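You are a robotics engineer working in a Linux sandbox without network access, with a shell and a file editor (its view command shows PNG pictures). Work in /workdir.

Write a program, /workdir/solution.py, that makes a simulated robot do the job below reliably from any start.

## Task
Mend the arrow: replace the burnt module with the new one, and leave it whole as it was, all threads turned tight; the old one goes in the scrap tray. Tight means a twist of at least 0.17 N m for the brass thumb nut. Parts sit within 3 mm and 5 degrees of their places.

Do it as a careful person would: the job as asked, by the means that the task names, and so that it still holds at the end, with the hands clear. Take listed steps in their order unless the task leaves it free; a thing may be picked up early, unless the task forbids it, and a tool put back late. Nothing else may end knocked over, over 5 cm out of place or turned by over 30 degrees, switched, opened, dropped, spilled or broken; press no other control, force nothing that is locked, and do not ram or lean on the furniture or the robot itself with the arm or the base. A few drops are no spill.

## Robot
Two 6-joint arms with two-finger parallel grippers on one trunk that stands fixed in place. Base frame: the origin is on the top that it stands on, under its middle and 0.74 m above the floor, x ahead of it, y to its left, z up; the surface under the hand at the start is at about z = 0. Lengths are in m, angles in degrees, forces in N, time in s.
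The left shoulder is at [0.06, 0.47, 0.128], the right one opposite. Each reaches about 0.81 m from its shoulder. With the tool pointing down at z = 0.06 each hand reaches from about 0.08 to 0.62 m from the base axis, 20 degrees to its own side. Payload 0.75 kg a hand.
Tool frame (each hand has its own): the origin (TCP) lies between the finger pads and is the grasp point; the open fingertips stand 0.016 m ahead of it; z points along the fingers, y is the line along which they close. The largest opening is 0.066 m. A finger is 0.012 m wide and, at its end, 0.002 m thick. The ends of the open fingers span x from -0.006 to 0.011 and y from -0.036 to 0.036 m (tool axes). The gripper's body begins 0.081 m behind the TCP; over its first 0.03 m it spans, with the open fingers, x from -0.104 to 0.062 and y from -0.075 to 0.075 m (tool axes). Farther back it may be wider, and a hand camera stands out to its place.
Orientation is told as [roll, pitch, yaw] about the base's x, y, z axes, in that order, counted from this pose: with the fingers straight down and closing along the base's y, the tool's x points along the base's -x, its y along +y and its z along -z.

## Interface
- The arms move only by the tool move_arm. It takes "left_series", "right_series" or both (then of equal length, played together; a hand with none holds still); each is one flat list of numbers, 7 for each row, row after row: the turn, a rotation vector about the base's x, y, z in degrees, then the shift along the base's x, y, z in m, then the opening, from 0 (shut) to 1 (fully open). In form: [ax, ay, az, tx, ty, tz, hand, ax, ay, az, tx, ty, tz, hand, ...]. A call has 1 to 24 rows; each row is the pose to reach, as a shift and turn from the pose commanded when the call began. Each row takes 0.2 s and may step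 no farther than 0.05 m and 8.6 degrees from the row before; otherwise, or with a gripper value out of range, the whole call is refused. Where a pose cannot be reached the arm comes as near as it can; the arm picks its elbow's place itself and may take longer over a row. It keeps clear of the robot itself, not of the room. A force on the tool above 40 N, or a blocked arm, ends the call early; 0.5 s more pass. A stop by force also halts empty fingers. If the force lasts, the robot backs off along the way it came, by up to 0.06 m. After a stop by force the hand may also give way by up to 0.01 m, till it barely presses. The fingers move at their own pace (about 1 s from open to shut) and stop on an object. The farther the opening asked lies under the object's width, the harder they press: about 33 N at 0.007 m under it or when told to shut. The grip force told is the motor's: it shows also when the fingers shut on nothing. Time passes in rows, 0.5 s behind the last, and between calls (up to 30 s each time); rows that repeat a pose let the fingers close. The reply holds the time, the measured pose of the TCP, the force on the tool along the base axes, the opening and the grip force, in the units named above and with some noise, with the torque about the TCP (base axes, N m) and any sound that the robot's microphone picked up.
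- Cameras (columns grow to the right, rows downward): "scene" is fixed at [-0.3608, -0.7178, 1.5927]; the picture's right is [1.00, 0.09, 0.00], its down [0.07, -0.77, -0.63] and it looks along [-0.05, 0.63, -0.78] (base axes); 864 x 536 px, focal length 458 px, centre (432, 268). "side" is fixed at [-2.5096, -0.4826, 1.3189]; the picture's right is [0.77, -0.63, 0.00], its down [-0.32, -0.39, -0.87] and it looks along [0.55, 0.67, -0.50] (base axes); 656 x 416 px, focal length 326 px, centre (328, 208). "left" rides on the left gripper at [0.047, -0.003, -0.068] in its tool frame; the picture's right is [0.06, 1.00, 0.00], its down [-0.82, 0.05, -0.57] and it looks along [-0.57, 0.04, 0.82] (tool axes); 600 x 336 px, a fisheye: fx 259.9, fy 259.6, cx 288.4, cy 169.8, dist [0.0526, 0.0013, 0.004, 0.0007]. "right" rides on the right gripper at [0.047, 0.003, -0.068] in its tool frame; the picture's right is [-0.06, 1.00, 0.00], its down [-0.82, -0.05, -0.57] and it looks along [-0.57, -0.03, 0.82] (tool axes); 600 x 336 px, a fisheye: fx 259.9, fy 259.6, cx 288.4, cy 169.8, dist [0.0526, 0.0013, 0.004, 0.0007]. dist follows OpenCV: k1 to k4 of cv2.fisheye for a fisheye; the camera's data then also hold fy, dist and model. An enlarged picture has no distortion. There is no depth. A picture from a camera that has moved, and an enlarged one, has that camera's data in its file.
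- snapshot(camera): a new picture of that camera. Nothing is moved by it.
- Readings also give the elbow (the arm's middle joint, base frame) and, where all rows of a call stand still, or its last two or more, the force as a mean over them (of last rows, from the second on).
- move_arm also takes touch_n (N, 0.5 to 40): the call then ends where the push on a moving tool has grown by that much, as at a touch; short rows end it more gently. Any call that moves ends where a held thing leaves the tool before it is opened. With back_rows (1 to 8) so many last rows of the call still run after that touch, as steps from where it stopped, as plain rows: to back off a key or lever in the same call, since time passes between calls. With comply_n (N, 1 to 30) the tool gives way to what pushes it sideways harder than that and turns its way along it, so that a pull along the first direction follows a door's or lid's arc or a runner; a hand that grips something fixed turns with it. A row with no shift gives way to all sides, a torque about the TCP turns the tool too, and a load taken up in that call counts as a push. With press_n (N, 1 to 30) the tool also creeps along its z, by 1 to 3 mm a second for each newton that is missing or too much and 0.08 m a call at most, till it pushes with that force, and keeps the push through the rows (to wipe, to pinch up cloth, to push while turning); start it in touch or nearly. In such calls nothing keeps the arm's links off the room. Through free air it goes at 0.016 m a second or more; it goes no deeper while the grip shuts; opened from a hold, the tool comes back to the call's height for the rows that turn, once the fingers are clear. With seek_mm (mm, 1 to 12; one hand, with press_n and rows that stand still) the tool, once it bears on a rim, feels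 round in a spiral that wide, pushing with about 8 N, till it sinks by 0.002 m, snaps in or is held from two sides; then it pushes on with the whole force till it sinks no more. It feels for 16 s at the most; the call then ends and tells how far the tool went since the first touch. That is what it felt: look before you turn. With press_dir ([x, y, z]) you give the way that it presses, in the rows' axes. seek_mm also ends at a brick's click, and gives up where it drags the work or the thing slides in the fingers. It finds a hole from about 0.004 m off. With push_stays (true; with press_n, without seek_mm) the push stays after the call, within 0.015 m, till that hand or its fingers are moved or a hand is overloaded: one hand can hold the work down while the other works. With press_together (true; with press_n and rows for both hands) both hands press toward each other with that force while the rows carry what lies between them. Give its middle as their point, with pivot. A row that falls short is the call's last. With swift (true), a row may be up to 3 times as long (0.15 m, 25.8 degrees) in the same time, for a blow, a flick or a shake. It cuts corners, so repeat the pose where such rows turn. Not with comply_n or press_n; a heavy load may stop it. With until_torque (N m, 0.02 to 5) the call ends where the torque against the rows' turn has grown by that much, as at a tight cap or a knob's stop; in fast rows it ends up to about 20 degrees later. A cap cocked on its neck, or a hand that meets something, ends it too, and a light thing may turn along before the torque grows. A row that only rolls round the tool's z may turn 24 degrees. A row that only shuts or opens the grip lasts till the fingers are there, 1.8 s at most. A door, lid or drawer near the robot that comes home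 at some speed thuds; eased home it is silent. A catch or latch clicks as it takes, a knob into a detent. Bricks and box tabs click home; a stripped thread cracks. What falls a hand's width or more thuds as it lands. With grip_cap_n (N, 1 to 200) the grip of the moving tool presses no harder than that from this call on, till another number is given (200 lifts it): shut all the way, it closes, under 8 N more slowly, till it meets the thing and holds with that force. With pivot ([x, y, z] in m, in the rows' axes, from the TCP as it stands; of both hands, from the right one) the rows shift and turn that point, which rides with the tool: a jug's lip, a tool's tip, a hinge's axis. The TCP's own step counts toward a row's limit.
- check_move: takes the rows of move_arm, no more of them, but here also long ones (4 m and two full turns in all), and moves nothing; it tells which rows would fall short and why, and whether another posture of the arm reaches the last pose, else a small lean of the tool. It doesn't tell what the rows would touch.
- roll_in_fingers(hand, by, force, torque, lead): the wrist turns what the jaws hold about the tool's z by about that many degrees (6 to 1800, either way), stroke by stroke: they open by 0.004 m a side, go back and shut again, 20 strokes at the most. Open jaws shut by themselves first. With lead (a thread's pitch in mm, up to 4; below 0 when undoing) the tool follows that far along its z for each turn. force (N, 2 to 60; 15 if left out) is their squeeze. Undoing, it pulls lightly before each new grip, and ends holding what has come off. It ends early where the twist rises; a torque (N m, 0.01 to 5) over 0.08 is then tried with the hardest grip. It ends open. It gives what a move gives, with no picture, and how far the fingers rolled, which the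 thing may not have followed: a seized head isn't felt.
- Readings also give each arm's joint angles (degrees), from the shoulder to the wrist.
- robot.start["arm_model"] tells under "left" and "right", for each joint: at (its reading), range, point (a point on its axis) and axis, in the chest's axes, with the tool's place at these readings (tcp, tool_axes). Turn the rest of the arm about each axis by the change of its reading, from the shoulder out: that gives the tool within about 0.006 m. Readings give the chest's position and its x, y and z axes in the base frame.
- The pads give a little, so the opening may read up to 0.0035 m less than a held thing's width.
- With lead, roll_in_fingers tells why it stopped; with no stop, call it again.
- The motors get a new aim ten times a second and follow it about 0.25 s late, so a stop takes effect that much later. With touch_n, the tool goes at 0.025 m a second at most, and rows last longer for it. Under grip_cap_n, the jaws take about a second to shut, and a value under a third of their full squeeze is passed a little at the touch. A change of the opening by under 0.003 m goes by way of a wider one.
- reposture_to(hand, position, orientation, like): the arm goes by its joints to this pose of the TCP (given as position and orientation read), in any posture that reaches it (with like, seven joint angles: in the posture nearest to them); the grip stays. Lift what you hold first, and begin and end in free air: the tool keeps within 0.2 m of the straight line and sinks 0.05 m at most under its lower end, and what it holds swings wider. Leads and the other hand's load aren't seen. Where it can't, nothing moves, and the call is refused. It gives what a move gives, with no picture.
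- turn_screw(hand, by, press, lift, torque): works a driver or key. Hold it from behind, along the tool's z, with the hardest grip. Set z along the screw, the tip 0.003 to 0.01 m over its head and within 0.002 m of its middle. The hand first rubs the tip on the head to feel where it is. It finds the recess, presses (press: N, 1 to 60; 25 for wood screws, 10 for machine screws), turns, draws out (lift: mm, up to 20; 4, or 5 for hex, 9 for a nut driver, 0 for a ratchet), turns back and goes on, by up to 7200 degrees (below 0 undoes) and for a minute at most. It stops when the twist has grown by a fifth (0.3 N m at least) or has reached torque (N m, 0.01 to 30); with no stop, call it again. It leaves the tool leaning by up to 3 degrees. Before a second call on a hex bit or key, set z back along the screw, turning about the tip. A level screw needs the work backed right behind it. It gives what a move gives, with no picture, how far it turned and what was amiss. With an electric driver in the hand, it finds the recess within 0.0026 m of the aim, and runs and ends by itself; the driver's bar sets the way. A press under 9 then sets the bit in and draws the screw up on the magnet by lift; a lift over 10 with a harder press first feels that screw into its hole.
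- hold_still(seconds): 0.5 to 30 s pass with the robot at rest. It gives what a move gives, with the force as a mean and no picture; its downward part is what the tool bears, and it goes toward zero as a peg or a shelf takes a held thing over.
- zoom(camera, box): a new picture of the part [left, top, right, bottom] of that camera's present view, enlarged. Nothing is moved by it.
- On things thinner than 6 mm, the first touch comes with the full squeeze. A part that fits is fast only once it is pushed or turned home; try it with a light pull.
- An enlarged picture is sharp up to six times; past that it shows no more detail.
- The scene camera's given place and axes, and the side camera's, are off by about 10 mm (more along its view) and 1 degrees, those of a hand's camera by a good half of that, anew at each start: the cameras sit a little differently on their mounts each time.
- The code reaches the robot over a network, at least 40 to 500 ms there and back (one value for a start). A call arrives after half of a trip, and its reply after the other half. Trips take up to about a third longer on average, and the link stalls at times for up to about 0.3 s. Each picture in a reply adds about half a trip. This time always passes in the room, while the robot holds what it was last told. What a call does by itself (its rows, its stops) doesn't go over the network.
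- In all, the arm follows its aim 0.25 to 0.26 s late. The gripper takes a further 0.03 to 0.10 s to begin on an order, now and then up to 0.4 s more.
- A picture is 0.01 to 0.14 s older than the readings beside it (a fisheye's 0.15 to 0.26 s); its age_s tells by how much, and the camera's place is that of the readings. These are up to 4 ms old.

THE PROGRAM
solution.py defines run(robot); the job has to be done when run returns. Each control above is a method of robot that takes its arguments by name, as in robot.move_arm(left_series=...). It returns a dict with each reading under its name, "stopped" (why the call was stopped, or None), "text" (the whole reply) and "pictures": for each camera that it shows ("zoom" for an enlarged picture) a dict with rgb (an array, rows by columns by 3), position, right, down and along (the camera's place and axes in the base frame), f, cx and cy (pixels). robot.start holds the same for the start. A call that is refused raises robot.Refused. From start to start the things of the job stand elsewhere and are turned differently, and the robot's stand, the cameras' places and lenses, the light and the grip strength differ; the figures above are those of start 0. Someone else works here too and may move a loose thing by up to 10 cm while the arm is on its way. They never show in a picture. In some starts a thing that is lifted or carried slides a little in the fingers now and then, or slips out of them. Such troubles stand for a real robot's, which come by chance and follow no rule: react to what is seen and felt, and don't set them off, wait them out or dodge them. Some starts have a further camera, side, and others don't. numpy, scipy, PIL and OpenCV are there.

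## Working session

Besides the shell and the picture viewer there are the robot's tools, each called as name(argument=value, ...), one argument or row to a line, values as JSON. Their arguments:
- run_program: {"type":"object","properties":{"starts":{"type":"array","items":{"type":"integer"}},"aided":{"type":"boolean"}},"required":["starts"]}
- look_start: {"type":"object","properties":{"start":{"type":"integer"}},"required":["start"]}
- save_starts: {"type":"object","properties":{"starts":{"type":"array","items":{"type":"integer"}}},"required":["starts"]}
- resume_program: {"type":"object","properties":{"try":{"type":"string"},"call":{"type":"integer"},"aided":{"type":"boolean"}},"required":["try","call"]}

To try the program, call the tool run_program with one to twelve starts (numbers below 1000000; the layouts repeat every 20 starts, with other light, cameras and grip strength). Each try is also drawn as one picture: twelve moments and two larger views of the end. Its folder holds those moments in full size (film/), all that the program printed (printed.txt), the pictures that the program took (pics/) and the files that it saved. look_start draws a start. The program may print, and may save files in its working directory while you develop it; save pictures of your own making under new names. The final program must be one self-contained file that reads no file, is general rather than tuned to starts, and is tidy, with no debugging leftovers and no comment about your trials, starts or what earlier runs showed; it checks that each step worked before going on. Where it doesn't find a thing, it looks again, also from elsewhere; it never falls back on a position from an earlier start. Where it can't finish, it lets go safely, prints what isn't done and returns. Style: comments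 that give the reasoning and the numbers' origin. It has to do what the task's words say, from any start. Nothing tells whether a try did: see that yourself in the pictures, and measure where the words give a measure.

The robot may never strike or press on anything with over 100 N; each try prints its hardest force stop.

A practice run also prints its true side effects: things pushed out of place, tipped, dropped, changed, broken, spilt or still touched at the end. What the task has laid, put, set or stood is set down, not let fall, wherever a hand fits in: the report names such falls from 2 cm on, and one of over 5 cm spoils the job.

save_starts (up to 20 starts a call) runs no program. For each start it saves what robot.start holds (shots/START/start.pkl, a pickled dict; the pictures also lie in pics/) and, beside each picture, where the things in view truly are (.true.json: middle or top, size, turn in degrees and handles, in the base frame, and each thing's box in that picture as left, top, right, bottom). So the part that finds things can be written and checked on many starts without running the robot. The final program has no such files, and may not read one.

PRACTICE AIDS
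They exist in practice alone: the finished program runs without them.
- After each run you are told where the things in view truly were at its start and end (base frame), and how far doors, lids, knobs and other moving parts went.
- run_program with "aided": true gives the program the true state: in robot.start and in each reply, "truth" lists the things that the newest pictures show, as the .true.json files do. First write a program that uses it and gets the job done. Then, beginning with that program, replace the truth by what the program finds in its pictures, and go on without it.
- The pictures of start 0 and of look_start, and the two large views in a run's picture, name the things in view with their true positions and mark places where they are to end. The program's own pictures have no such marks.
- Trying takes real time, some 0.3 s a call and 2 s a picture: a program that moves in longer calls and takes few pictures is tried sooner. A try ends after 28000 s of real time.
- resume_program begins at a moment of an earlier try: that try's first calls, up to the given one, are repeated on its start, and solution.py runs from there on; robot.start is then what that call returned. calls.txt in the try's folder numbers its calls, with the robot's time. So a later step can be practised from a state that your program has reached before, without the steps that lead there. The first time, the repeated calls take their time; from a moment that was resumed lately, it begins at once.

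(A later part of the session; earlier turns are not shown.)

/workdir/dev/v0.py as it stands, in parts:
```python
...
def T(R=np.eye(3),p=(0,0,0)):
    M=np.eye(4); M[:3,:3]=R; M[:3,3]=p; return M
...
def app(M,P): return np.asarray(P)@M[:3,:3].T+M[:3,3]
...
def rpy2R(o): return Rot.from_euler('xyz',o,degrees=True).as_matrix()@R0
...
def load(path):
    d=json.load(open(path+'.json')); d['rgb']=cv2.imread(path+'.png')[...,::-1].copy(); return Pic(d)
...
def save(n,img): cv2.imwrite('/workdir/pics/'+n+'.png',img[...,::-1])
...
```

run_program(
  starts=[16,2,5],
  aided=true,
)

```text
start 16: the program ran to its end; ended at 95 s after 66 calls; force stops 0; side effects: none; picture: runs/004_start16/film.png
truly, at the start (base frame, m): arrow sign board middle [0.227, 0.157, 0.024], turned -63.0 degrees; grey hood middle [0.261, 0.09, 0.026], turned -63.0 degrees; new module middle [0.163, -0.119, 0.01], turned 80.0 degrees; brass thumb nut middle [0.239, 0.079, 0.047], turned -63.0 degrees; scrap tray top [0.276, -0.152, 0.004], turned 82.0 degrees; scrap tray middle [0.276, -0.152, 0.012], turned 82.0 degrees; arrow sign leaflet middle [0.571, -0.008, 0.133], turned -90.0 degrees; yellow neon reel middle [0.545, 0.405, 0.018], turned -138.0 degrees; blue neon vee middle [0.294, -0.315, 0.008], turned -86.0 degrees; orange neon curl middle [0.391, -0.34, 0.008], turned -98.0 degrees; long blue neon stroke middle [0.195, -0.315, 0.008], turned -93.0 degrees
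truly, at the end (base frame, m): arrow sign board middle [0.227, 0.157, 0.024], turned -63.0 degrees; grey hood middle [0.261, 0.09, 0.026], turned -63.0 degrees; new module middle [0.163, -0.119, 0.01], turned 80.0 degrees; brass thumb nut middle [0.239, 0.079, 0.047], turned -63.0 degrees; scrap tray top [0.276, -0.152, 0.004], turned 82.0 degrees; yellow neon reel middle [0.545, 0.405, 0.018], turned -138.0 degrees; blue neon vee middle [0.294, -0.315, 0.008], turned -86.0 degrees; orange neon curl middle [0.391, -0.34, 0.008], turned -98.0 degrees; long blue neon stroke middle [0.195, -0.315, 0.008], turned -93.0 degrees; scrap tray middle [0.276, -0.152, 0.012], turned 82.0 degrees; marked clear plate middle [0.27, -0.53, 0.005], turned -90.0 degrees; cocktail sign leaflet middle [0.569, -0.53, 0.133], turned -90.0 degrees; arrow sign leaflet middle [0.571, -0.008, 0.133], turned -90.0 degrees; orange neon arc middle [0.225, 0.714, 0.008], turned 180.0 degrees; orange neon reel middle [0.575, 0.69, 0.018], turned -138.0 degrees
[0.281 0.09  0.096] [ 0.  0. 27.] got [0.2785, 0.093, 0.0951] [0.9, -0.9, 23.3] None [-4.6, 7.1, -1.0] []
left cmd [0.241 0.09  0.096] [ 0.  0. 27.] got [0.2445, 0.0924, 0.0909] [1.5, -0.9, 23.4] None [4.3, -7.9, -1.9] []
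left cmd [0.261 0.09  0.096] [ 0.  0. 27.] got [0.2588, 0.0929, 0.0953] [0.9, -0.9, 23.3] None [-4.6, 6.7, -1.5] []
left cmd [0.261 0.11  0.096] [ 0.  0. 27.] got [0.2609, 0.1102, 0.0901] [1.5, -0.9, 23.3] None [4.3, -9.4, -0.4] []
left cmd [0.261 0.07  0.096] [ 0.  0. 27.] got [0.2634, 0.0753, 0.0959] [0.9, -1.0, 23.5] None [-3.5, 7.5, -1.6] []
left cmd [0.261 0.09  0.096] [ 0.  0. 27.] got [0.2598, 0.09, 0.0906] [1.6, -0.9, 23.2] None [4.0, -8.9, -1.1] []
left cmd [0.261 0.09  0.126] [ 0.  0. 27.] got [0.2595, 0.093, 0.1152] [2.2, -0.9, 23.3] None [0.0, -1.4, -5.8] []
left cmd [0.261 0.09  0.096] [ 0.  0. 27.] got [0.2616, 0.0899, 0.0996] [0.3, -1.0, 23.2] None [0.2, -0.4, 3.0] []
left cmd [0.261 0.09  0.096] [ 5.  0. 27.] got [0.2595, 0.0937, 0.0965] [5.9, -0.6, 23.0] None [-4.5, 7.2, -1.0] []
left cmd [0.261 0.09  0.096] [-5.  0. 27.] got [0.2612, 0.0913, 0.0898] [-3.4, -1.1, 23.1] None [4.6, -9.3, -0.7] []
left cmd [0.261 0.09  0.096] [ 0.  0. 27.] got [0.26, 0.0937, 0.0959] [0.9, -0.8, 23.1] None [-4.6, 6.9, -1.6] []
left cmd [0.261 0.09  0.096] [ 0.  5. 27.] got [0.2599, 0.0923, 0.0956] [0.4, 4.1, 23.3] None [-0.8, -0.1, 1.2] []
left cmd [0.261 0.09  0.096] [-0. -5. 27.] got [0.2637, 0.094, 0.0959] [1.1, -5.3, 23.4] None [0.4, 1.7, 0.6] []
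left cmd [0.261 0.09  0.096] [ 0.  0. 27.] got [0.2599, 0.0914, 0.0948] [0.8, -1.0, 23.0] None [-0.4, -1.9, 0.3] []
left cmd [0.36 0.33 0.15] [0. 0. 0.] got [0.3601, 0.3306, 0.1481] [0.4, 0.5, -3.8] None [4.2, -3.0, -1.4] []
left cmd [0.36 0.33 0.04] [0. 0. 0.] got [0.3615, 0.3301, 0.0461] [-0.1, -0.6, -4.0] None [1.0, -0.1, 3.5] []
left cmd [0.36 0.33 0.04] [0. 0. 0.] got [0.3612, 0.3303, 0.0458] [-0.1, -0.6, -4.0] None [0.2, 0.0, 2.5] []
left cmd [0.36 0.33 0.04] [0. 0. 0.] got [0.3605, 0.3298, 0.0451] [-0.2, -0.4, -3.8] None [2.0, -1.4, 3.4] []
left cmd [0.36 0.33 0.04] [0. 0. 0.] got [0.3603, 0.3299, 0.0447] [-0.2, -0.4, -3.8] None [1.7, -1.8, 1.9] []
left cmd [0.36 0.33 0.04] [0. 0. 0.] got [0.3601, 0.3301, 0.0444] [-0.2, -0.3, -3.8] None [0.9, -1.8, 1.4] []
right cmd [ 0.3  -0.27  0.22] [-1.   0.9  0.6] got [0.2999, -0.2704, 0.2271] [-0.5, 0.7, 0.5] None [0.1, 0.5, 1.3] []
right cmd [ 0.3  -0.27  0.22] [-1.   0.9  0.6] got [0.2995, -0.2701, 0.2272] [-0.4, 0.8, 0.5] None [0.9, 0.3, -1.1] []

start 2: the program ran to its end; ended at 92 s after 66 calls; force stops 0; side effects: none; picture: runs/004_start2/film.png
truly, at the start (base frame, m): arrow sign board middle [0.275, 0.147, 0.024], turned -102.0 degrees; grey hood middle [0.259, 0.074, 0.026], turned -102.0 degrees; new module middle [0.257, -0.024, 0.01], turned -171.0 degrees; brass thumb nut middle [0.235, 0.079, 0.047], turned -102.0 degrees; scrap tray top [0.345, -0.115, 0.004], turned -90.0 degrees; scrap tray middle [0.345, -0.115, 0.012], turned -90.0 degrees; arrow sign leaflet middle [0.538, 0.051, 0.133], turned -96.0 degrees; blue neon vee middle [0.295, -0.315, 0.008], turned -86.0 degrees; orange neon curl middle [0.392, -0.34, 0.008], turned -98.0 degrees; long blue neon stroke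 middle [0.195, -0.315, 0.008], turned -93.0 degrees; yellow neon reel middle [0.545, 0.405, 0.018], turned -138.0 degrees
truly, at the end (base frame, m): arrow sign board middle [0.275, 0.147, 0.024], turned -102.0 degrees; grey hood middle [0.259, 0.074, 0.026], turned -102.0 degrees; new module middle [0.257, -0.024, 0.01], turned -171.0 degrees; brass thumb nut middle [0.235, 0.079, 0.047], turned -102.0 degrees; scrap tray top [0.345, -0.115, 0.004], turned -90.0 degrees; yellow neon reel middle [0.545, 0.405, 0.018], turned -138.0 degrees; blue neon vee middle [0.295, -0.315, 0.008], turned -86.0 degrees; orange neon curl middle [0.392, -0.34, 0.008], turned -98.0 degrees; long blue neon stroke middle [0.195, -0.315, 0.008], turned -93.0 degrees; scrap tray middle [0.345, -0.115, 0.012], turned -90.0 degrees; arrow sign leaflet middle [0.538, 0.051, 0.133], turned -96.0 degrees; marked clear plate middle [0.27, -0.53, 0.005], turned -90.0 degrees; cocktail sign leaflet middle [0.569, -0.53, 0.133], turned -90.0 degrees; orange neon arc middle [0.225, 0.714, 0.008], turned -180.0 degrees; orange neon reel middle [0.575, 0.69, 0.018], turned -138.0 degrees
.0934] [0.2, 0.2, -12.2] None [-5.8, 7.5, -1.0] []
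left cmd [0.239 0.074 0.096] [  0.   0. -12.] got [0.2409, 0.0771, 0.0889] [0.7, 0.5, -12.1] None [4.4, -9.2, -1.1] []
left cmd [0.259 0.074 0.096] [  0.   0. -12.] got [0.2537, 0.0787, 0.0942] [0.3, 0.2, -12.2] None [-5.0, 7.6, -0.5] []
left cmd [0.259 0.094 0.096] [  0.   0. -12.] got [0.256, 0.0941, 0.0888] [0.6, 0.5, -12.2] None [4.2, -10.2, -0.5] []
left cmd [0.259 0.054 0.096] [  0.   0. -12.] got [0.2598, 0.0609, 0.0932] [0.3, 0.2, -12.1] None [-3.9, 10.4, -2.2] []
left cmd [0.259 0.074 0.096] [  0.   0. -12.] got [0.2549, 0.0743, 0.0884] [0.7, 0.5, -12.2] None [3.9, -10.6, -0.8] []
left cmd [0.259 0.074 0.126] [  0.   0. -12.] got [0.2539, 0.0773, 0.1147] [1.3, 1.0, -12.2] None [-0.7, -1.1, -5.3] []
left cmd [0.259 0.074 0.096] [  0.   0. -12.] got [0.2565, 0.0739, 0.0994] [-0.4, -0.3, -12.2] None [-0.4, -1.1, 3.2] []
left cmd [0.259 0.074 0.096] [  5.   0. -12.] got [0.2589, 0.0793, 0.0949] [5.3, 0.3, -12.1] None [-3.5, 9.0, 0.2] []
left cmd [0.259 0.074 0.096] [ -5.   0. -12.] got [0.2568, 0.0745, 0.0887] [-4.2, 0.3, -11.9] None [3.9, -10.3, -0.9] []
left cmd [0.259 0.074 0.096] [  0.   0. -12.] got [0.2582, 0.0798, 0.094] [0.2, 0.4, -11.7] None [-2.6, 8.3, -1.6] []
left cmd [0.259 0.074 0.096] [  0.   5. -12.] got [0.2543, 0.0766, 0.0944] [0.3, 4.9, -12.0] None [-5.6, 8.1, -1.0] []
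left cmd [0.259 0.074 0.096] [ -0.  -5. -12.] got [0.2597, 0.0768, 0.0889] [0.6, -4.3, -12.0] None [6.0, -9.6, -1.3] []
left cmd [0.259 0.074 0.096] [  0.   0. -12.] got [0.254, 0.0778, 0.0937] [0.4, -0.2, -12.3] None [-5.7, 8.2, -1.4] []
left cmd [0.36 0.33 0.15] [0. 0. 0.] got [0.358, 0.3289, 0.1482] [0.1, 0.7, -0.1] None [5.1, -3.5, -0.7] []
left cmd [0.36 0.33 0.04] [0. 0. 0.] got [0.3585, 0.3293, 0.0453] [-0.4, -0.3, -0.2] None [0.7, -2.1, 3.1] []
left cmd [0.36 0.33 0.04] [0. 0. 0.] got [0.3582, 0.3295, 0.0449] [-0.4, -0.2, -0.2] None [-0.1, -2.5, 3.7] []
left cmd [0.36 0.33 0.04] [0. 0. 0.] got [0.3577, 0.3297, 0.0437] [-0.4, -0.2, -0.2] None [2.0, -1.4, 3.1] []
left cmd [0.36 0.33 0.04] [0. 0. 0.] got [0.3574, 0.33, 0.0433] [-0.4, -0.2, -0.2] None [1.6, -1.1, 2.1] []
left cmd [0.36 0.33 0.04] [0. 0. 0.] got [0.3575, 0.3305, 0.0432] [-0.3, -0.1, -0.1] None [0.0, -1.3, 2.4] []
right cmd [ 0.3  -0.27  0.22] [-1.   0.7  0.4] got [0.2993, -0.2676, 0.2233] [-0.6, 0.7, 0.3] None [0.9, 0.8, -0.2] []
right cmd [ 0.3  -0.27  0.22] [-1.   0.7  0.4] got [0.2991, -0.2676, 0.2234] [-0.5, 0.8, 0.3] None [-0.1, 0.2, -0.6] []

start 5: the program ran to its end; ended at 97 s after 66 calls; force stops 0; side effects: none; picture: runs/004_start5/film.png
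truly, at the start (base frame, m): arrow sign board middle [0.232, 0.179, 0.024], turned -107.0 degrees; grey hood middle [0.21, 0.107, 0.026], turned -107.0 degrees; new module middle [0.264, 0.004, 0.01], turned -93.0 degrees; brass thumb nut middle [0.186, 0.114, 0.047], turned -107.0 degrees; scrap tray top [0.301, -0.12, 0.004], turned 154.0 degrees; scrap tray middle [0.301, -0.12, 0.012], turned 154.0 degrees; arrow sign leaflet middle [0.558, 0.015, 0.133], turned -92.0 degrees; yellow neon reel middle [0.545, 0.405, 0.018], turned -138.0 degrees; blue neon vee middle [0.294, -0.315, 0.008], turned -86.0 degrees; orange neon curl middle [0.391, -0.34, 0.008], turned -98.0 degrees; long blue neon stroke middle [0.195, -0.315, 0.008], turned -93.0 degrees; orange neon reel middle [0.575, 0.69, 0.018], turned -138.0 degrees; orange neon arc middle [0.225, 0.714, 0.008], turned 180.0 degrees
truly, at the end (base frame, m): arrow sign board middle [0.232, 0.179, 0.024], turned -107.0 degrees; grey hood middle [0.21, 0.107, 0.026], turned -107.0 degrees; new module middle [0.264, 0.004, 0.01], turned -93.0 degrees; scrap tray top [0.301, -0.12, 0.004], turned 154.0 degrees; yellow neon reel middle [0.545, 0.405, 0.018], turned -138.0 degrees; blue neon vee middle [0.294, -0.315, 0.008], turned -86.0 degrees; long blue neon stroke middle [0.195, -0.315, 0.008], turned -93.0 degrees; orange neon curl middle [0.391, -0.34, 0.008], turned -98.0 degrees; scrap tray middle [0.301, -0.12, 0.012], turned 154.0 degrees; marked clear plate middle [0.27, -0.53, 0.005], turned -90.0 degrees; arrow sign leaflet middle [0.558, 0.015, 0.133], turned -92.0 degrees; cocktail sign leaflet middle [0.569, -0.53, 0.133], turned -90.0 degrees; orange neon arc middle [0.225, 0.714, 0.008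], turned 180.0 degrees; orange neon reel middle [0.575, 0.69, 0.018], turned -138.0 degrees
 0.112, 0.0953] [0.9, -0.1, -16.8] None [-4.5, 7.6, -1.3] []
left cmd [0.19  0.107 0.096] [  0.   0. -17.] got [0.1914, 0.1087, 0.0925] [1.0, 0.0, -16.8] None [5.6, -9.1, -0.1] []
left cmd [0.21  0.107 0.096] [  0.   0. -17.] got [0.2059, 0.111, 0.0948] [0.8, -0.2, -16.8] None [-5.0, 8.1, -1.5] []
left cmd [0.21  0.127 0.096] [  0.   0. -17.] got [0.2074, 0.1275, 0.0929] [1.0, 0.0, -16.9] None [2.7, -9.0, 0.2] []
left cmd [0.21  0.087 0.096] [  0.   0. -17.] got [0.21, 0.0933, 0.0953] [0.8, -0.2, -16.8] None [-1.6, 8.6, -1.0] []
left cmd [0.21  0.107 0.096] [  0.   0. -17.] got [0.2069, 0.1069, 0.0924] [1.1, 0.1, -16.9] None [2.6, -9.7, -0.5] []
left cmd [0.21  0.107 0.126] [  0.   0. -17.] got [0.2061, 0.111, 0.1168] [1.8, 0.6, -16.9] None [-0.5, -0.5, -4.8] []
left cmd [0.21  0.107 0.096] [  0.   0. -17.] got [0.2079, 0.1066, 0.1003] [0.2, -0.7, -16.9] None [0.0, -1.4, 3.1] []
left cmd [0.21  0.107 0.096] [  5.   0. -17.] got [0.2101, 0.113, 0.095] [5.7, -0.2, -16.9] None [-3.2, 9.3, -0.9] []
left cmd [0.21  0.107 0.096] [ -5.  -0. -17.] got [0.2077, 0.1076, 0.0927] [-3.7, 0.0, -17.0] None [3.1, -9.0, -1.1] []
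left cmd [0.21  0.107 0.096] [  0.   0. -17.] got [0.2099, 0.1132, 0.0952] [0.6, -0.1, -16.6] None [-2.8, 8.4, -0.8] []
left cmd [0.21  0.107 0.096] [ -0.   5. -17.] got [0.2052, 0.1113, 0.0949] [0.9, 4.4, -17.0] None [-4.7, 7.1, -1.8] []
left cmd [0.21  0.107 0.096] [  0.  -5. -17.] got [0.2116, 0.1088, 0.0921] [0.9, -5.0, -16.7] None [3.9, -9.2, -0.4] []
left cmd [0.21  0.107 0.096] [  0.   0. -17.] got [0.2062, 0.1116, 0.0952] [0.8, -0.6, -17.0] None [-4.4, 7.5, -1.5] []
left cmd [0.36 0.33 0.15] [0. 0. 0.] got [0.3569, 0.3309, 0.1463] [0.5, 0.7, 0.1] None [-1.9, -0.7, -4.4] []
left cmd [0.36 0.33 0.04] [0. 0. 0.] got [0.3599, 0.3295, 0.0451] [-0.2, -0.7, 0.1] None [1.0, -0.8, 3.8] []
left cmd [0.36 0.33 0.04] [0. 0. 0.] got [0.3595, 0.3296, 0.0447] [-0.2, -0.6, 0.1] None [0.8, -1.4, 3.0] []
left cmd [0.36 0.33 0.04] [0. 0. 0.] got [0.359, 0.3301, 0.0442] [-0.1, -0.5, 0.1] None [0.3, -1.2, 2.3] []
left cmd [0.36 0.33 0.04] [0. 0. 0.] got [0.3596, 0.3307, 0.0437] [0.0, -0.6, 0.0] None [0.3, -0.3, 2.9] []
left cmd [0.36 0.33 0.04] [0. 0. 0.] got [0.3591, 0.3308, 0.0433] [0.0, -0.5, 0.0] None [0.2, 1.1, 1.5] []
right cmd [ 0.3  -0.27  0.22] [-1.1  0.7  0.4] got [0.2993, -0.2718, 0.2253] [-0.4, 0.7, 0.3] None [-0.2, -0.3, -0.4] []
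right cmd [ 0.3  -0.27  0.22] [-1.1  0.7  0.4] got [0.2993, -0.2719, 0.2254] [-0.4, 0.8, 0.3] None [-0.5, 0.1, -1.0] []
```

```bash
cd /workdir; ls runs/004_start16 . ; head -14 runs/004_start16/printed.txt; cd dev; cat >> v0.py <<'EOF'
def readlog(run):
    L=pickle.load(open(f'/workdir/runs/{run}/log.pkl','rb'))
    for n,kw,r in L:
        for c,p in r['pictures'].items(): p['rgb']=cv2.imdecode(p['rgb'],1)
    return L
EOF
python3 -c "
from v0 import *
L=readlog('004_start16')
for n,kw,r in L[:14]: print(n,[k for k in r if 'allow' in k or 'short' in k],[r[k] for k in r if 'allow' in k or 'short' in k],r.get('left_joint angles'))
ims=[r['pictures']['zoom']['rgb'] for n,kw,r in L if n=='zoom']
save('m',np.vstack([np.hstack(ims[1:4]),np.hstack(ims[8:11])]))
"
```

```text
.:
dev
lib0.py
mont.py
pics
runs
shots
solution.py
start0

runs/004_start16:
calls.txt
film
film.png
log.pkl
pics
printed.txt
solution.py
right cmd [ 0.3  -0.27  0.22] [-1.   0.9  0.6] got [0.3001, -0.268, 0.2262] [-0.6, 1.0, 0.6] None [5.2, 5.9, 3.0] []
left cmd [0.244  0.1235 0.16  ] [ 0.  0. 27.] got [0.2433, 0.1254, 0.1614] [0.1, -0.8, 26.7] None [-0.7, 1.8, 2.5] []
left cmd [0.244  0.1235 0.11  ] [ 0.  0. 27.] got [0.2437, 0.1248, 0.114] [-0.1, -0.8, 26.8] None [1.2, 0.4, 2.4] []
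left cmd [0.244  0.1235 0.11  ] [ 0.  0. 27.] got [0.2435, 0.1249, 0.1136] [0.0, -0.8, 26.8] None [0.9, 0.7, 2.5] []
left cmd [0.244  0.1235 0.11  ] [  0.   0. -18.] got [0.2423, 0.1241, 0.1115] [0.0, -0.4, -18.0] None [-3.9, 3.7, 0.1] []
left cmd [0.244  0.1235 0.11  ] [  0.   0. -63.] got [0.242, 0.1248, 0.1112] [-0.8, 0.0, -62.9] None [-1.5, 0.1, 1.9] []
left cmd [0.244  0.1235 0.11  ] [  0.   0. -18.] got [0.2438, 0.1254, 0.111] [-0.2, 0.1, -18.3] None [-0.5, 1.4, 0.4] []
left cmd [0.244  0.1235 0.11  ] [ 0.  0. 27.] got [0.2442, 0.1262, 0.1112] [0.1, -0.8, 26.9] None [-1.0, 3.2, -0.1] []
left cmd [0.244  0.1235 0.11  ] [ 0.  0. 72.] got [0.2439, 0.1278, 0.1101] [0.2, -1.7, 71.8] None [-2.9, 7.3, -1.8] []
left cmd [0.244  0.1235 0.11  ] [  0.   0. 117.] got [0.242, 0.127, 0.1103] [-0.3, -2.1, 112.7] None [-3.3, 4.5, -1.3] []
left cmd [0.244  0.1235 0.11  ] [ 0.  0. 27.] got [0.2448, 0.126, 0.1072] [1.3, -0.9, 23.6] None [1.3, -4.5, -1.4] []
left cmd [0.261 0.09  0.096] [ 0.  0. 27.] got [0.2606, 0.0952, 0.0952] [0.9, -0.9, 23.5] None [-3.3, 6.5, -1.2] []
left cmd [0.281 0.09  0.096] [ 0.  0. 27.] got [0.2785, 0.093, 0.0951] [0.9, -0.9, 23.3] None [-4.6, 7.1, -1.0] []
left cmd [0.241 0.09  0.096] [ 0.  0. 27.] got [0.2445, 0.0924, 0.0909] [1.5, -0.9, 23.4] None [4.3, -7.9, -1.9] []
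start [] [] [39.7, 3.9, 0.0, 88.4, 0.0, 88.9, 39.5]
move_arm ["right joints allow a turn about the tool's z of"] [[130.0, -210.0]] [39.7, 3.9, 0.0, 88.4, 0.0, 88.9, 39.5]
move_arm ["left joints allow a turn about the tool's z of"] [[260.0, -80.0]] [62.4, 7.1, 0.0, 93.9, -0.8, 79.1, 89.2]
move_arm ["left joints allow a turn about the tool's z of"] [[260.0, -80.0]] [62.4, 9.4, 0.0, 100.1, -0.8, 70.3, 89.4]
move_arm ["left joints allow a turn about the tool's z of"] [[260.0, -80.0]] [62.4, 9.4, 0.0, 100.2, -0.8, 70.3, 89.4]
zoom [] [] None
move_arm ["left joints allow a turn about the tool's z of"] [[220.0, -130.0]] [62.4, 9.5, 0.0, 100.5, -0.3, 69.7, 44.4]
zoom [] [] None
move_arm ["left joints allow a turn about the tool's z of"] [[170.0, -170.0]] [61.8, 9.6, 0.0, 100.5, 0.8, 70.0, -1.5]
zoom [] [] None
move_arm ["left joints allow a turn about the tool's z of"] [[220.0, -130.0]] [61.8, 9.6, 0.0, 100.5, 0.2, 69.9, 43.4]
zoom [] [] None
move_arm ["left joints allow a turn about the tool's z of"] [[260.0, -80.0]] [62.2, 9.6, 0.0, 100.5, -0.8, 70.0, 89.4]
zoom [] [] None
```

View /workdir/pics/m.png

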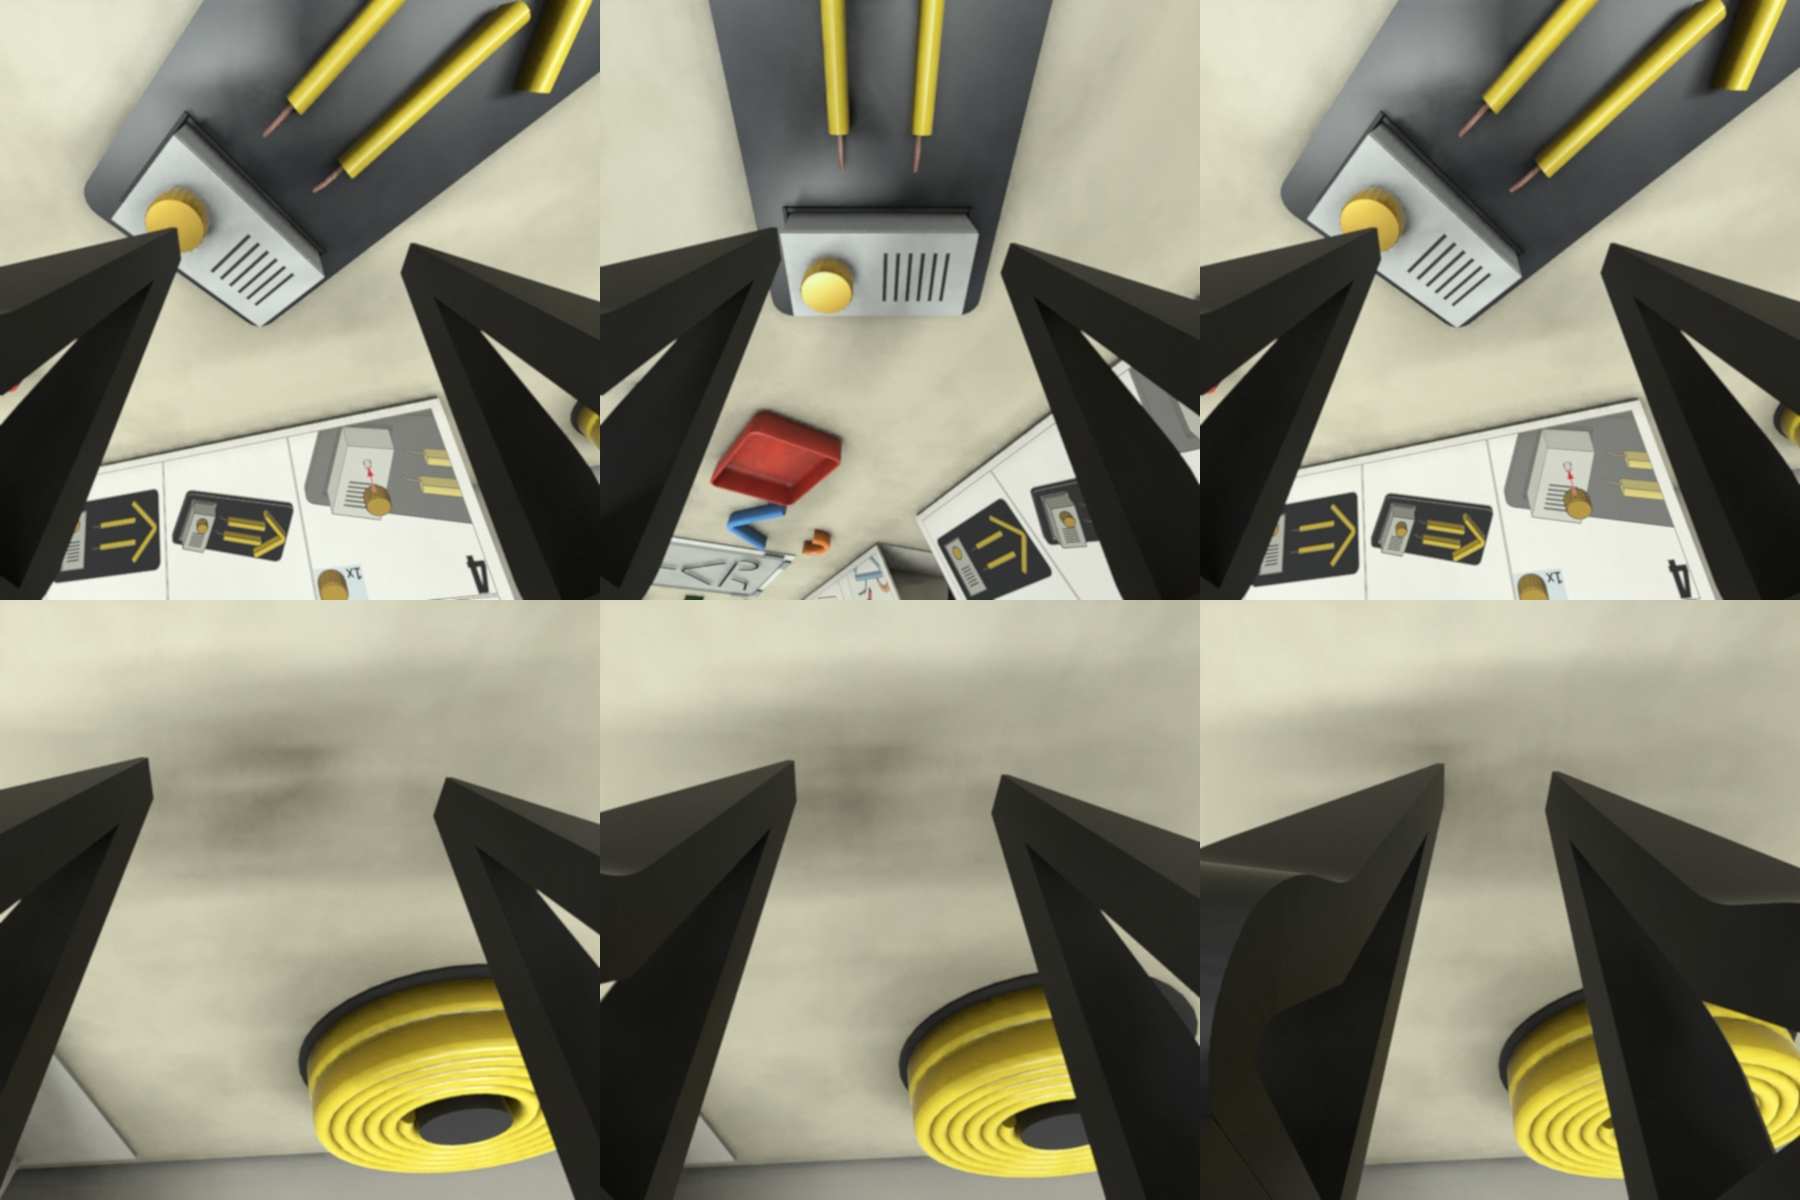

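```bash
cd /workdir/dev; cat > k0.py <<'EOF'
from v1 import *
class Kin:
    def __init__(s,start,side):
        m=start['arm_model'][side]; k=[0,1,3,4,5,6]; c=np.array(start['chest position'])
        s.k=k; s.at=np.radians(np.array(m['at'])[k]); s.pt=np.array(m['point'])[k]+c; s.ax=np.array(m['axis'])[k]
        s.ax/=np.linalg.norm(s.ax,axis=1,keepdims=True)
        u,_,v=np.linalg.svd(np.array(m['tool_axes']).T); s.T0=T(u@v,np.array(m['tcp'])+c)
    def fk(s,q):
        M=np.eye(4);ax=[];pt=[]
        for a,p,d in zip(s.ax,s.pt,q-s.at):
            ax.append(M[:3,:3]@a); pt.append(app(M,p)); R=Rot.from_rotvec(a*d).as_matrix(); M=M@T(R,p-R@p)
        M=M@s.T0; ax=np.array(ax)
        return M,np.vstack([np.cross(ax,M[:3,3]-np.array(pt)).T,ax.T])
    def ik(s,M,q):
        q=q.copy()
        for _ in range(20):
            A,J=s.fk(q); e=diff(M,A); q+=np.linalg.solve(J,e)
            if abs(e).max()<1e-7: break
        return q
def diff(A,B): return np.r_[A[:3,3]-B[:3,3],Rot.from_matrix(A[:3,:3]@B[:3,:3].T).as_rotvec()]
def pose(r,side): return T(rpy2R(r[side+'_orientation']),r[side+'_position'])
EOF
cat > t3.py <<'EOF'
from k0 import *
np.set_printoptions(suppress=True,linewidth=200,precision=2)
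for run in ['004_start2','004_start5']:
    L=readlog(run); st=L[0][2]; K=Kin(st,'left'); cmd=pose(st,'left'); D=[]
    for n,kw,r in L:
        if n=='move_arm' and 'left_series' in kw:
            x=np.array(kw['left_series'][-7:]); cmd=T(Rot.from_rotvec(x[:3],degrees=True).as_matrix()@cmd[:3,:3],cmd[:3,3]+x[3:6])
            q=np.radians(np.array(r['left_joint angles'])[K.k]); M,J=K.fk(q); e=diff(pose(r,'left'),M)
            q2=K.ik(pose(r,'left'),q); qc=K.ik(cmd,q)
            tau=J.T@np.r_[r.get('left_mean force',r['left_wrist_force']),r['left_wrist_torque']]
            print(e[:3]*1000,np.degrees(e[3:]),'lag',np.degrees(qc-q2),'tau',tau)
            D.append(np.r_[np.degrees(qc-q2),tau])
    D=np.array(D)
    for j in range(6):
        c=np.polyfit(D[:,j],D[:,6+j],1); print(j,c,np.std(np.polyval(c,D[:,j])-D[:,6+j]))
EOF
python3 t3.py
```

```text
[0.14 0.33 0.45] [-0.01 -0.02  0.04] lag [ 0.06  0.42 -0.49 -0.05  0.43 -0.43] tau [-0.19 -0.95 -0.7  -0.08 -0.07  0.04]
[ 0.17 -0.02  0.47] [-0.08 -0.07 -0.07] lag [ 0.14  0.72 -0.13 -0.03  0.04 -0.35] tau [-0.12 -1.12 -0.99 -0.04 -0.1   0.06]
[-0.03  0.08  0.17] [ 0.04  0.01 -0.07] lag [ 0.12  0.65 -0.08 -0.04 -0.07 -0.36] tau [-0.15 -1.3  -1.19 -0.04 -0.14  0.05]
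[0.44 0.2  0.4 ] [-0.04 -0.09  0.04] lag [ 0.07  0.52 -0.44 -0.63 -0.05  0.07] tau [ 0.12 -0.87 -0.54  0.1   0.09  0.11]
[-0.02  0.66 -0.14] [ 0.15 -0.01  0.03] lag [ 0.25 -0.12 -0.09 -1.05 -1.37  0.46] tau [0.22 0.73 2.67 0.12 1.61 0.11]
[0.24 0.71 0.12] [ 0.03 -0.01  0.05] lag [ 0.3  -0.06 -0.12 -0.97 -0.39  1.4 ] tau [ 0.14 -0.35 -0.89 -0.06 -0.38 -0.12]
[0.02 0.17 0.43] [-0.03 -0.04  0.06] lag [ 0.23 -0.07 -0.55  0.06  0.4   0.21] tau [-0.27 -0.25 -2.3  -0.3  -1.48 -0.15]
[0.61 0.21 0.28] [-0.02 -0.07 -0.01] lag [-0.01 -0.03 -0.59  0.81 -0.02 -0.08] tau [-0.12  0.22 -0.49 -0.22 -0.51 -0.15]
[-0.03  0.25  0.12] [-0.01  0.02  0.01] lag [-0.24 -0.02 -0.53  1.12 -0.78 -0.29] tau [-0.08  0.67  2.01 -0.18  1.04 -0.12]
[-0.04  0.54  0.  ] [0.02 0.09 0.06] lag [-0.21  0.   -0.69 -0.03  0.26 -0.2 ] tau [ 0.24 -0.01 -0.75  0.14 -0.44  0.12]
[-0.25  0.17  0.15] [ 0.08  0.05 -0.04] lag [ 0.27  0.6  -1.04  0.04  0.07  0.46] tau [-0.29  0.82  2.97 -0.22  1.72 -0.09]
[-0.1   0.42  0.37] [-0.01  0.06 -0.04] lag [-0.34  0.51 -1.33 -0.02  0.53 -0.13] tau [0.58 0.68 2.93 0.27 1.77 0.09]
[0.08 0.53 0.13] [0.08 0.06 0.06] lag [ 0.39 -0.63 -0.48  0.02  0.24  0.49] tau [-0.01  0.15 -2.72 -0.05 -1.97 -0.06]
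[0.14 0.64 0.29] [ 0.08  0.05 -0.04] lag [-0.36  0.86 -1.69  0.03  0.47 -0.17] tau [0.39 0.5  2.8  0.21 1.78 0.1 ]
[0.34 0.26 0.49] [-0.09 -0.    0.06] lag [-0.35 -0.7  -0.42 -0.    0.33 -0.15] tau [ 0.33 -0.12 -3.14  0.19 -2.1   0.09]
[ 0.26  0.32 -0.04] [ 0.08  0.05 -0.04] lag [ 0.45  0.71 -1.69  0.03  0.62  0.55] tau [-0.32  1.29  3.72 -0.24  2.11 -0.16]
[0.15 0.38 0.09] [-0.01 -0.   -0.04] lag [-0.48 -0.64 -0.55  0.05  0.32 -0.29] tau [ 0.4   0.02 -3.03  0.23 -2.14  0.12]
[-0.02 -0.03  0.43] [-0.03  0.   -0.05] lag [-0.41 -0.63 -1.28  0.03  0.27 -0.21] tau [ 0.4   2.23  1.24  0.21 -0.25  0.09]
[-0.07  0.19 -0.2 ] [ 0.01  0.07 -0.04] lag [-0.29  0.71 -0.41 -0.02  0.21 -0.08] tau [ 0.28 -1.35 -1.07  0.15 -0.08  0.09]
[-0.41  0.26  0.35] [ 0.04 -0.02 -0.06] lag [ 0.3   0.56 -1.13 -0.02  0.17  0.4 ] tau [-0.36  0.16  2.65 -0.09  1.84 -0.07]
[-0.02 -0.01  0.51] [-0.08 -0.02 -0.04] lag [-0.36 -0.7  -0.38  0.33  0.3  -0.56] tau [ 0.46  0.04 -3.    0.23 -2.09  0.03]
[-0.26  0.11  0.13] [ 0.06 -0.03 -0.04] lag [ 0.33  0.63 -1.38 -0.2   0.34  0.1 ] tau [-0.61  0.98  2.99 -0.21  1.7  -0.02]
[0.08 0.4  0.22] [0.03 0.04 0.01] lag [-0.49  0.64 -1.32  0.24  0.56 -0.5 ] tau [0.57 0.7  3.06 0.14 1.87 0.06]
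[0.41 0.38 0.26] [-0.01 -0.06 -0.05] lag [ 0.33 -0.61 -0.47 -0.22  0.2   0.35] tau [-0.44  0.22 -2.95 -0.21 -2.14 -0.01]
[0.27 0.56 0.06] [0.02 0.02 0.09] lag [-0.55  0.76 -1.65  0.43  0.7  -0.39] tau [0.55 0.86 3.25 0.26 1.88 0.1 ]
[-0.06  0.13  0.08] [-0.02  0.04  0.  ] lag [-0.2  -0.28 -0.04 -0.21 -0.36 -0.04] tau [ 0.14  0.1  -1.83  0.04 -1.35  0.07]
[-0.08  0.32  0.02] [-0.02  0.02  0.08] lag [-0.08  1.04 -0.17 -0.29 -0.44  0.3 ] tau [ 0.36 -0.94 -1.18  0.21 -0.21  0.06]
[0.22 0.24 0.05] [-0.06  0.03  0.08] lag [-0.04  1.   -0.21 -0.35 -0.45  0.36] tau [ 0.34 -1.07 -1.06  0.2  -0.09  0.05]
[-0.04 -0.    0.26] [ 0.01 -0.01 -0.08] lag [-0.05  0.95 -0.42 -0.35 -0.18  0.36] tau [ 0.2  -0.88 -1.4   0.16 -0.42  0.03]
[ 0.14 -0.24  0.29] [-0.1  -0.06 -0.02] lag [-0.02  0.96 -0.53 -0.35 -0.08  0.39] tau [ 0.08 -0.68 -1.01  0.13 -0.23  0.03]
[0.24 0.26 0.19] [-0.    0.04  0.08] lag [ 0.03  0.9  -0.47 -0.29 -0.21  0.31] tau [ 0.11 -0.58 -0.36  0.17  0.08  0.09]
0 [-0.88  0.06] 0.18185543791933106
1 [-0.5   0.14] 0.7818436113770865
2 [-3.28 -2.2 ] 1.4816284248181508
3 [-0.08  0.03] 0.17316415054657497
4 [0.08 0.04] 1.3607051474554415
5 [-0.1   0.03] 0.07848975732495057
[-0.06  0.15 -0.51] [0.09 0.07 0.04] lag [-0.21  0.49 -0.84  0.41 -0.23 -0.5 ] tau [-0.01  0.78  2.84  0.04  1.57 -0.09]
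[-0.09  0.03 -0.32] [0.08 0.11 0.03] lag [-0.2   0.64  0.29  0.47 -0.52 -0.47] tau [ 0.04 -1.02 -1.05  0.07 -0.11  0.02]
[ 0.05 -0.16 -0.13] [-0.01  0.06  0.03] lag [-0.19  0.68  0.18  0.47 -0.45 -0.46] tau [ 0.08 -1.19 -1.28  0.11 -0.17  0.02]
[ 0.33 -0.09  0.27] [-0.06 -0.02  0.01] lag [-0.07  0.65 -0.23 -0.1  -0.21 -0.43] tau [ 0.05 -0.52 -0.38  0.2  -0.03  0.14]
[-0.15  0.11 -0.42] [ 0.1   0.06 -0.05] lag [ 0.09  0.46 -0.26 -0.84 -0.39  0.1 ] tau [ 0.29 -0.32 -0.22  0.11  0.09  0.06]
[-0.51 -0.03 -0.23] [ 0.03  0.03 -0.03] lag [ 0.12  0.53 -0.51 -0.21  0.18  0.7 ] tau [ 0.06 -0.56 -1.25 -0.13 -0.47 -0.15]
[ 0.04  0.29 -0.44] [0.04 0.11 0.03] lag [ 0.15  0.49 -0.5   0.45 -0.14  0.38] tau [-0.2   0.    0.17 -0.26  0.11 -0.11]
[-0.26  0.13 -0.  ] [0.04 0.03 0.04] lag [-0.35  0.22 -0.35  1.34 -1.03 -1.05] tau [-0.25  0.69  2.82 -0.19  1.45 -0.06]
[-0.23 -0.07  0.38] [-0.02  0.02  0.02] lag [-0.33 -0.16  0.2   1.   -1.77 -0.3 ] tau [-0.11  0.47  2.41 -0.22  1.28 -0.12]
[-0.49 -0.13  0.15] [-0.01 -0.01 -0.09] lag [-0.4  -0.14 -0.07  0.74 -0.25 -1.18] tau [-0.05 -0.29 -2.03 -0.03 -1.11  0.09]
[-0.02 -0.11 -0.11] [ 0.02 -0.03 -0.02] lag [-0.09  0.71 -1.11  0.68 -0.38 -0.65] tau [-0.22  0.53  2.77 -0.21  1.7  -0.11]
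[-0.41  0.1   0.1 ] [0.03 0.03 0.01] lag [-0.74  0.76 -1.24  0.72 -0.13 -1.21] tau [0.27 0.71 3.03 0.2  1.66 0.09]
[-0.07 -0.07 -0.23] [ 0.03  0.01 -0.02] lag [-0.03 -0.55  0.04  0.64 -0.29 -0.48] tau [-0.71 -0.34 -3.33 -0.41 -2.1  -0.12]
[ 0.06  0.22 -0.41] [ 0.05 -0.05  0.08] lag [-0.67  0.52 -0.99  0.71 -0.03 -1.15] tau [0.49 0.74 3.24 0.37 1.73 0.12]
[-0.44 -0.12 -0.22] [-0.02  0.03 -0.07] lag [-0.68 -0.44 -0.05  0.7  -0.28 -1.06] tau [ 0.33 -0.31 -2.98  0.21 -1.77  0.08]
[ 0.09  0.26 -0.15] [ 0.05 -0.04  0.07] lag [ 0.    0.67 -1.13  0.7  -0.05 -0.45] tau [-0.56  0.62  2.88 -0.34  1.65 -0.13]
[-0.09 -0.05  0.08] [-0.08  0.05  0.02] lag [-0.73 -0.63  0.15  0.66 -0.44 -1.09] tau [ 0.35 -0.07 -2.94  0.26 -1.91  0.13]
[-0.18  0.24 -0.4 ] [ 0.08  0.09 -0.04] lag [-0.65 -0.72 -0.87  0.69 -0.18 -0.95] tau [ 0.18  1.8   1.19  0.14 -0.14  0.07]
[ 0.2   0.45 -0.23] [ 0.07 -0.06 -0.02] lag [-0.65  0.55  0.11  0.72 -0.38 -1.02] tau [ 0.2  -1.14 -1.16  0.06 -0.15  0.01]
[-0.49 -0.08 -0.27] [ 0.04  0.02 -0.04] lag [ 0.03  0.62 -1.15  0.61  0.09 -0.3 ] tau [-0.23  0.59  3.22  0.07  1.86 -0.03]
[ 0.05 -0.26  0.07] [ 0.02  0.04 -0.02] lag [-0.72 -0.56  0.16  1.01 -0.53 -1.17] tau [ 0.15  0.2  -2.64  0.1  -1.78  0.06]
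[ 0.31 -0.05  0.09] [0.01 0.05 0.04] lag [ 0.1   0.69 -1.15  0.49  0.05 -0.49] tau [-0.22  0.5   2.93 -0.05  1.67 -0.04]
[-0.36 -0.14  0.38] [-0.03  0.05 -0.11] lag [-0.9   0.78 -1.32  1.04  0.33 -1.2 ] tau [0.62 0.85 2.99 0.19 1.53 0.03]
[-0.53  0.    0.03] [-0.02  0.08 -0.04] lag [ 0.03 -0.55 -0.06  0.62 -0.15 -0.59] tau [ 0.08 -0.06 -2.95 -0.09 -1.85 -0.1 ]
[ 0.16 -0.32 -0.13] [-0.02 -0.02  0.04] lag [-0.76  0.78 -1.27  1.05  0.24 -1.17] tau [0.41 0.78 3.06 0.23 1.64 0.07]
[0.13 0.13 0.42] [ 0.03 -0.03 -0.03] lag [-0.18 -0.15 -0.57  0.16 -0.13 -0.32] tau [0.08 1.26 1.77 0.08 0.34 0.08]
[-0.02 -0.36  0.22] [-0.02 -0.08 -0.09] lag [-0.16  0.98 -0.14  0.15 -0.13 -0.34] tau [ 0.11 -1.02 -1.13  0.04 -0.18  0.03]
[-0.14 -0.39  0.24] [-0.02  0.02  0.01] lag [-0.14  0.95 -0.19  0.09 -0.14 -0.3 ] tau [ 0.09 -1.11 -1.17  0.01 -0.16  0.02]
[-0.04 -0.17  0.17] [0.04 0.03 0.01] lag [-0.13  0.92 -0.27  0.15 -0.16 -0.32] tau [ 0.23 -0.85 -1.01  0.12 -0.16  0.04]
[0.14 0.01 0.24] [-0.01 -0.   -0.07] lag [-0.07  0.85 -0.28  0.32 -0.02 -0.26] tau [ 0.   -0.89 -0.69 -0.01  0.    0.03]
[-0.36  0.11 -0.16] [-0.01  0.1  -0.07] lag [-0.07  0.83 -0.35  0.26 -0.02 -0.23] tau [ 0.06 -0.61 -0.28 -0.04  0.03 -0.02]
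0 [-0.57 -0.11] 0.2120193328159012
1 [-0.45  0.17] 0.7373822652380607
2 [-3.59 -1.31] 1.2972167328953492
3 [-0.03  0.04] 0.17920440596518897
4 [0.24 0.26] 1.2292250426393774
5 [-0.09 -0.05] 0.0716372642478187
```

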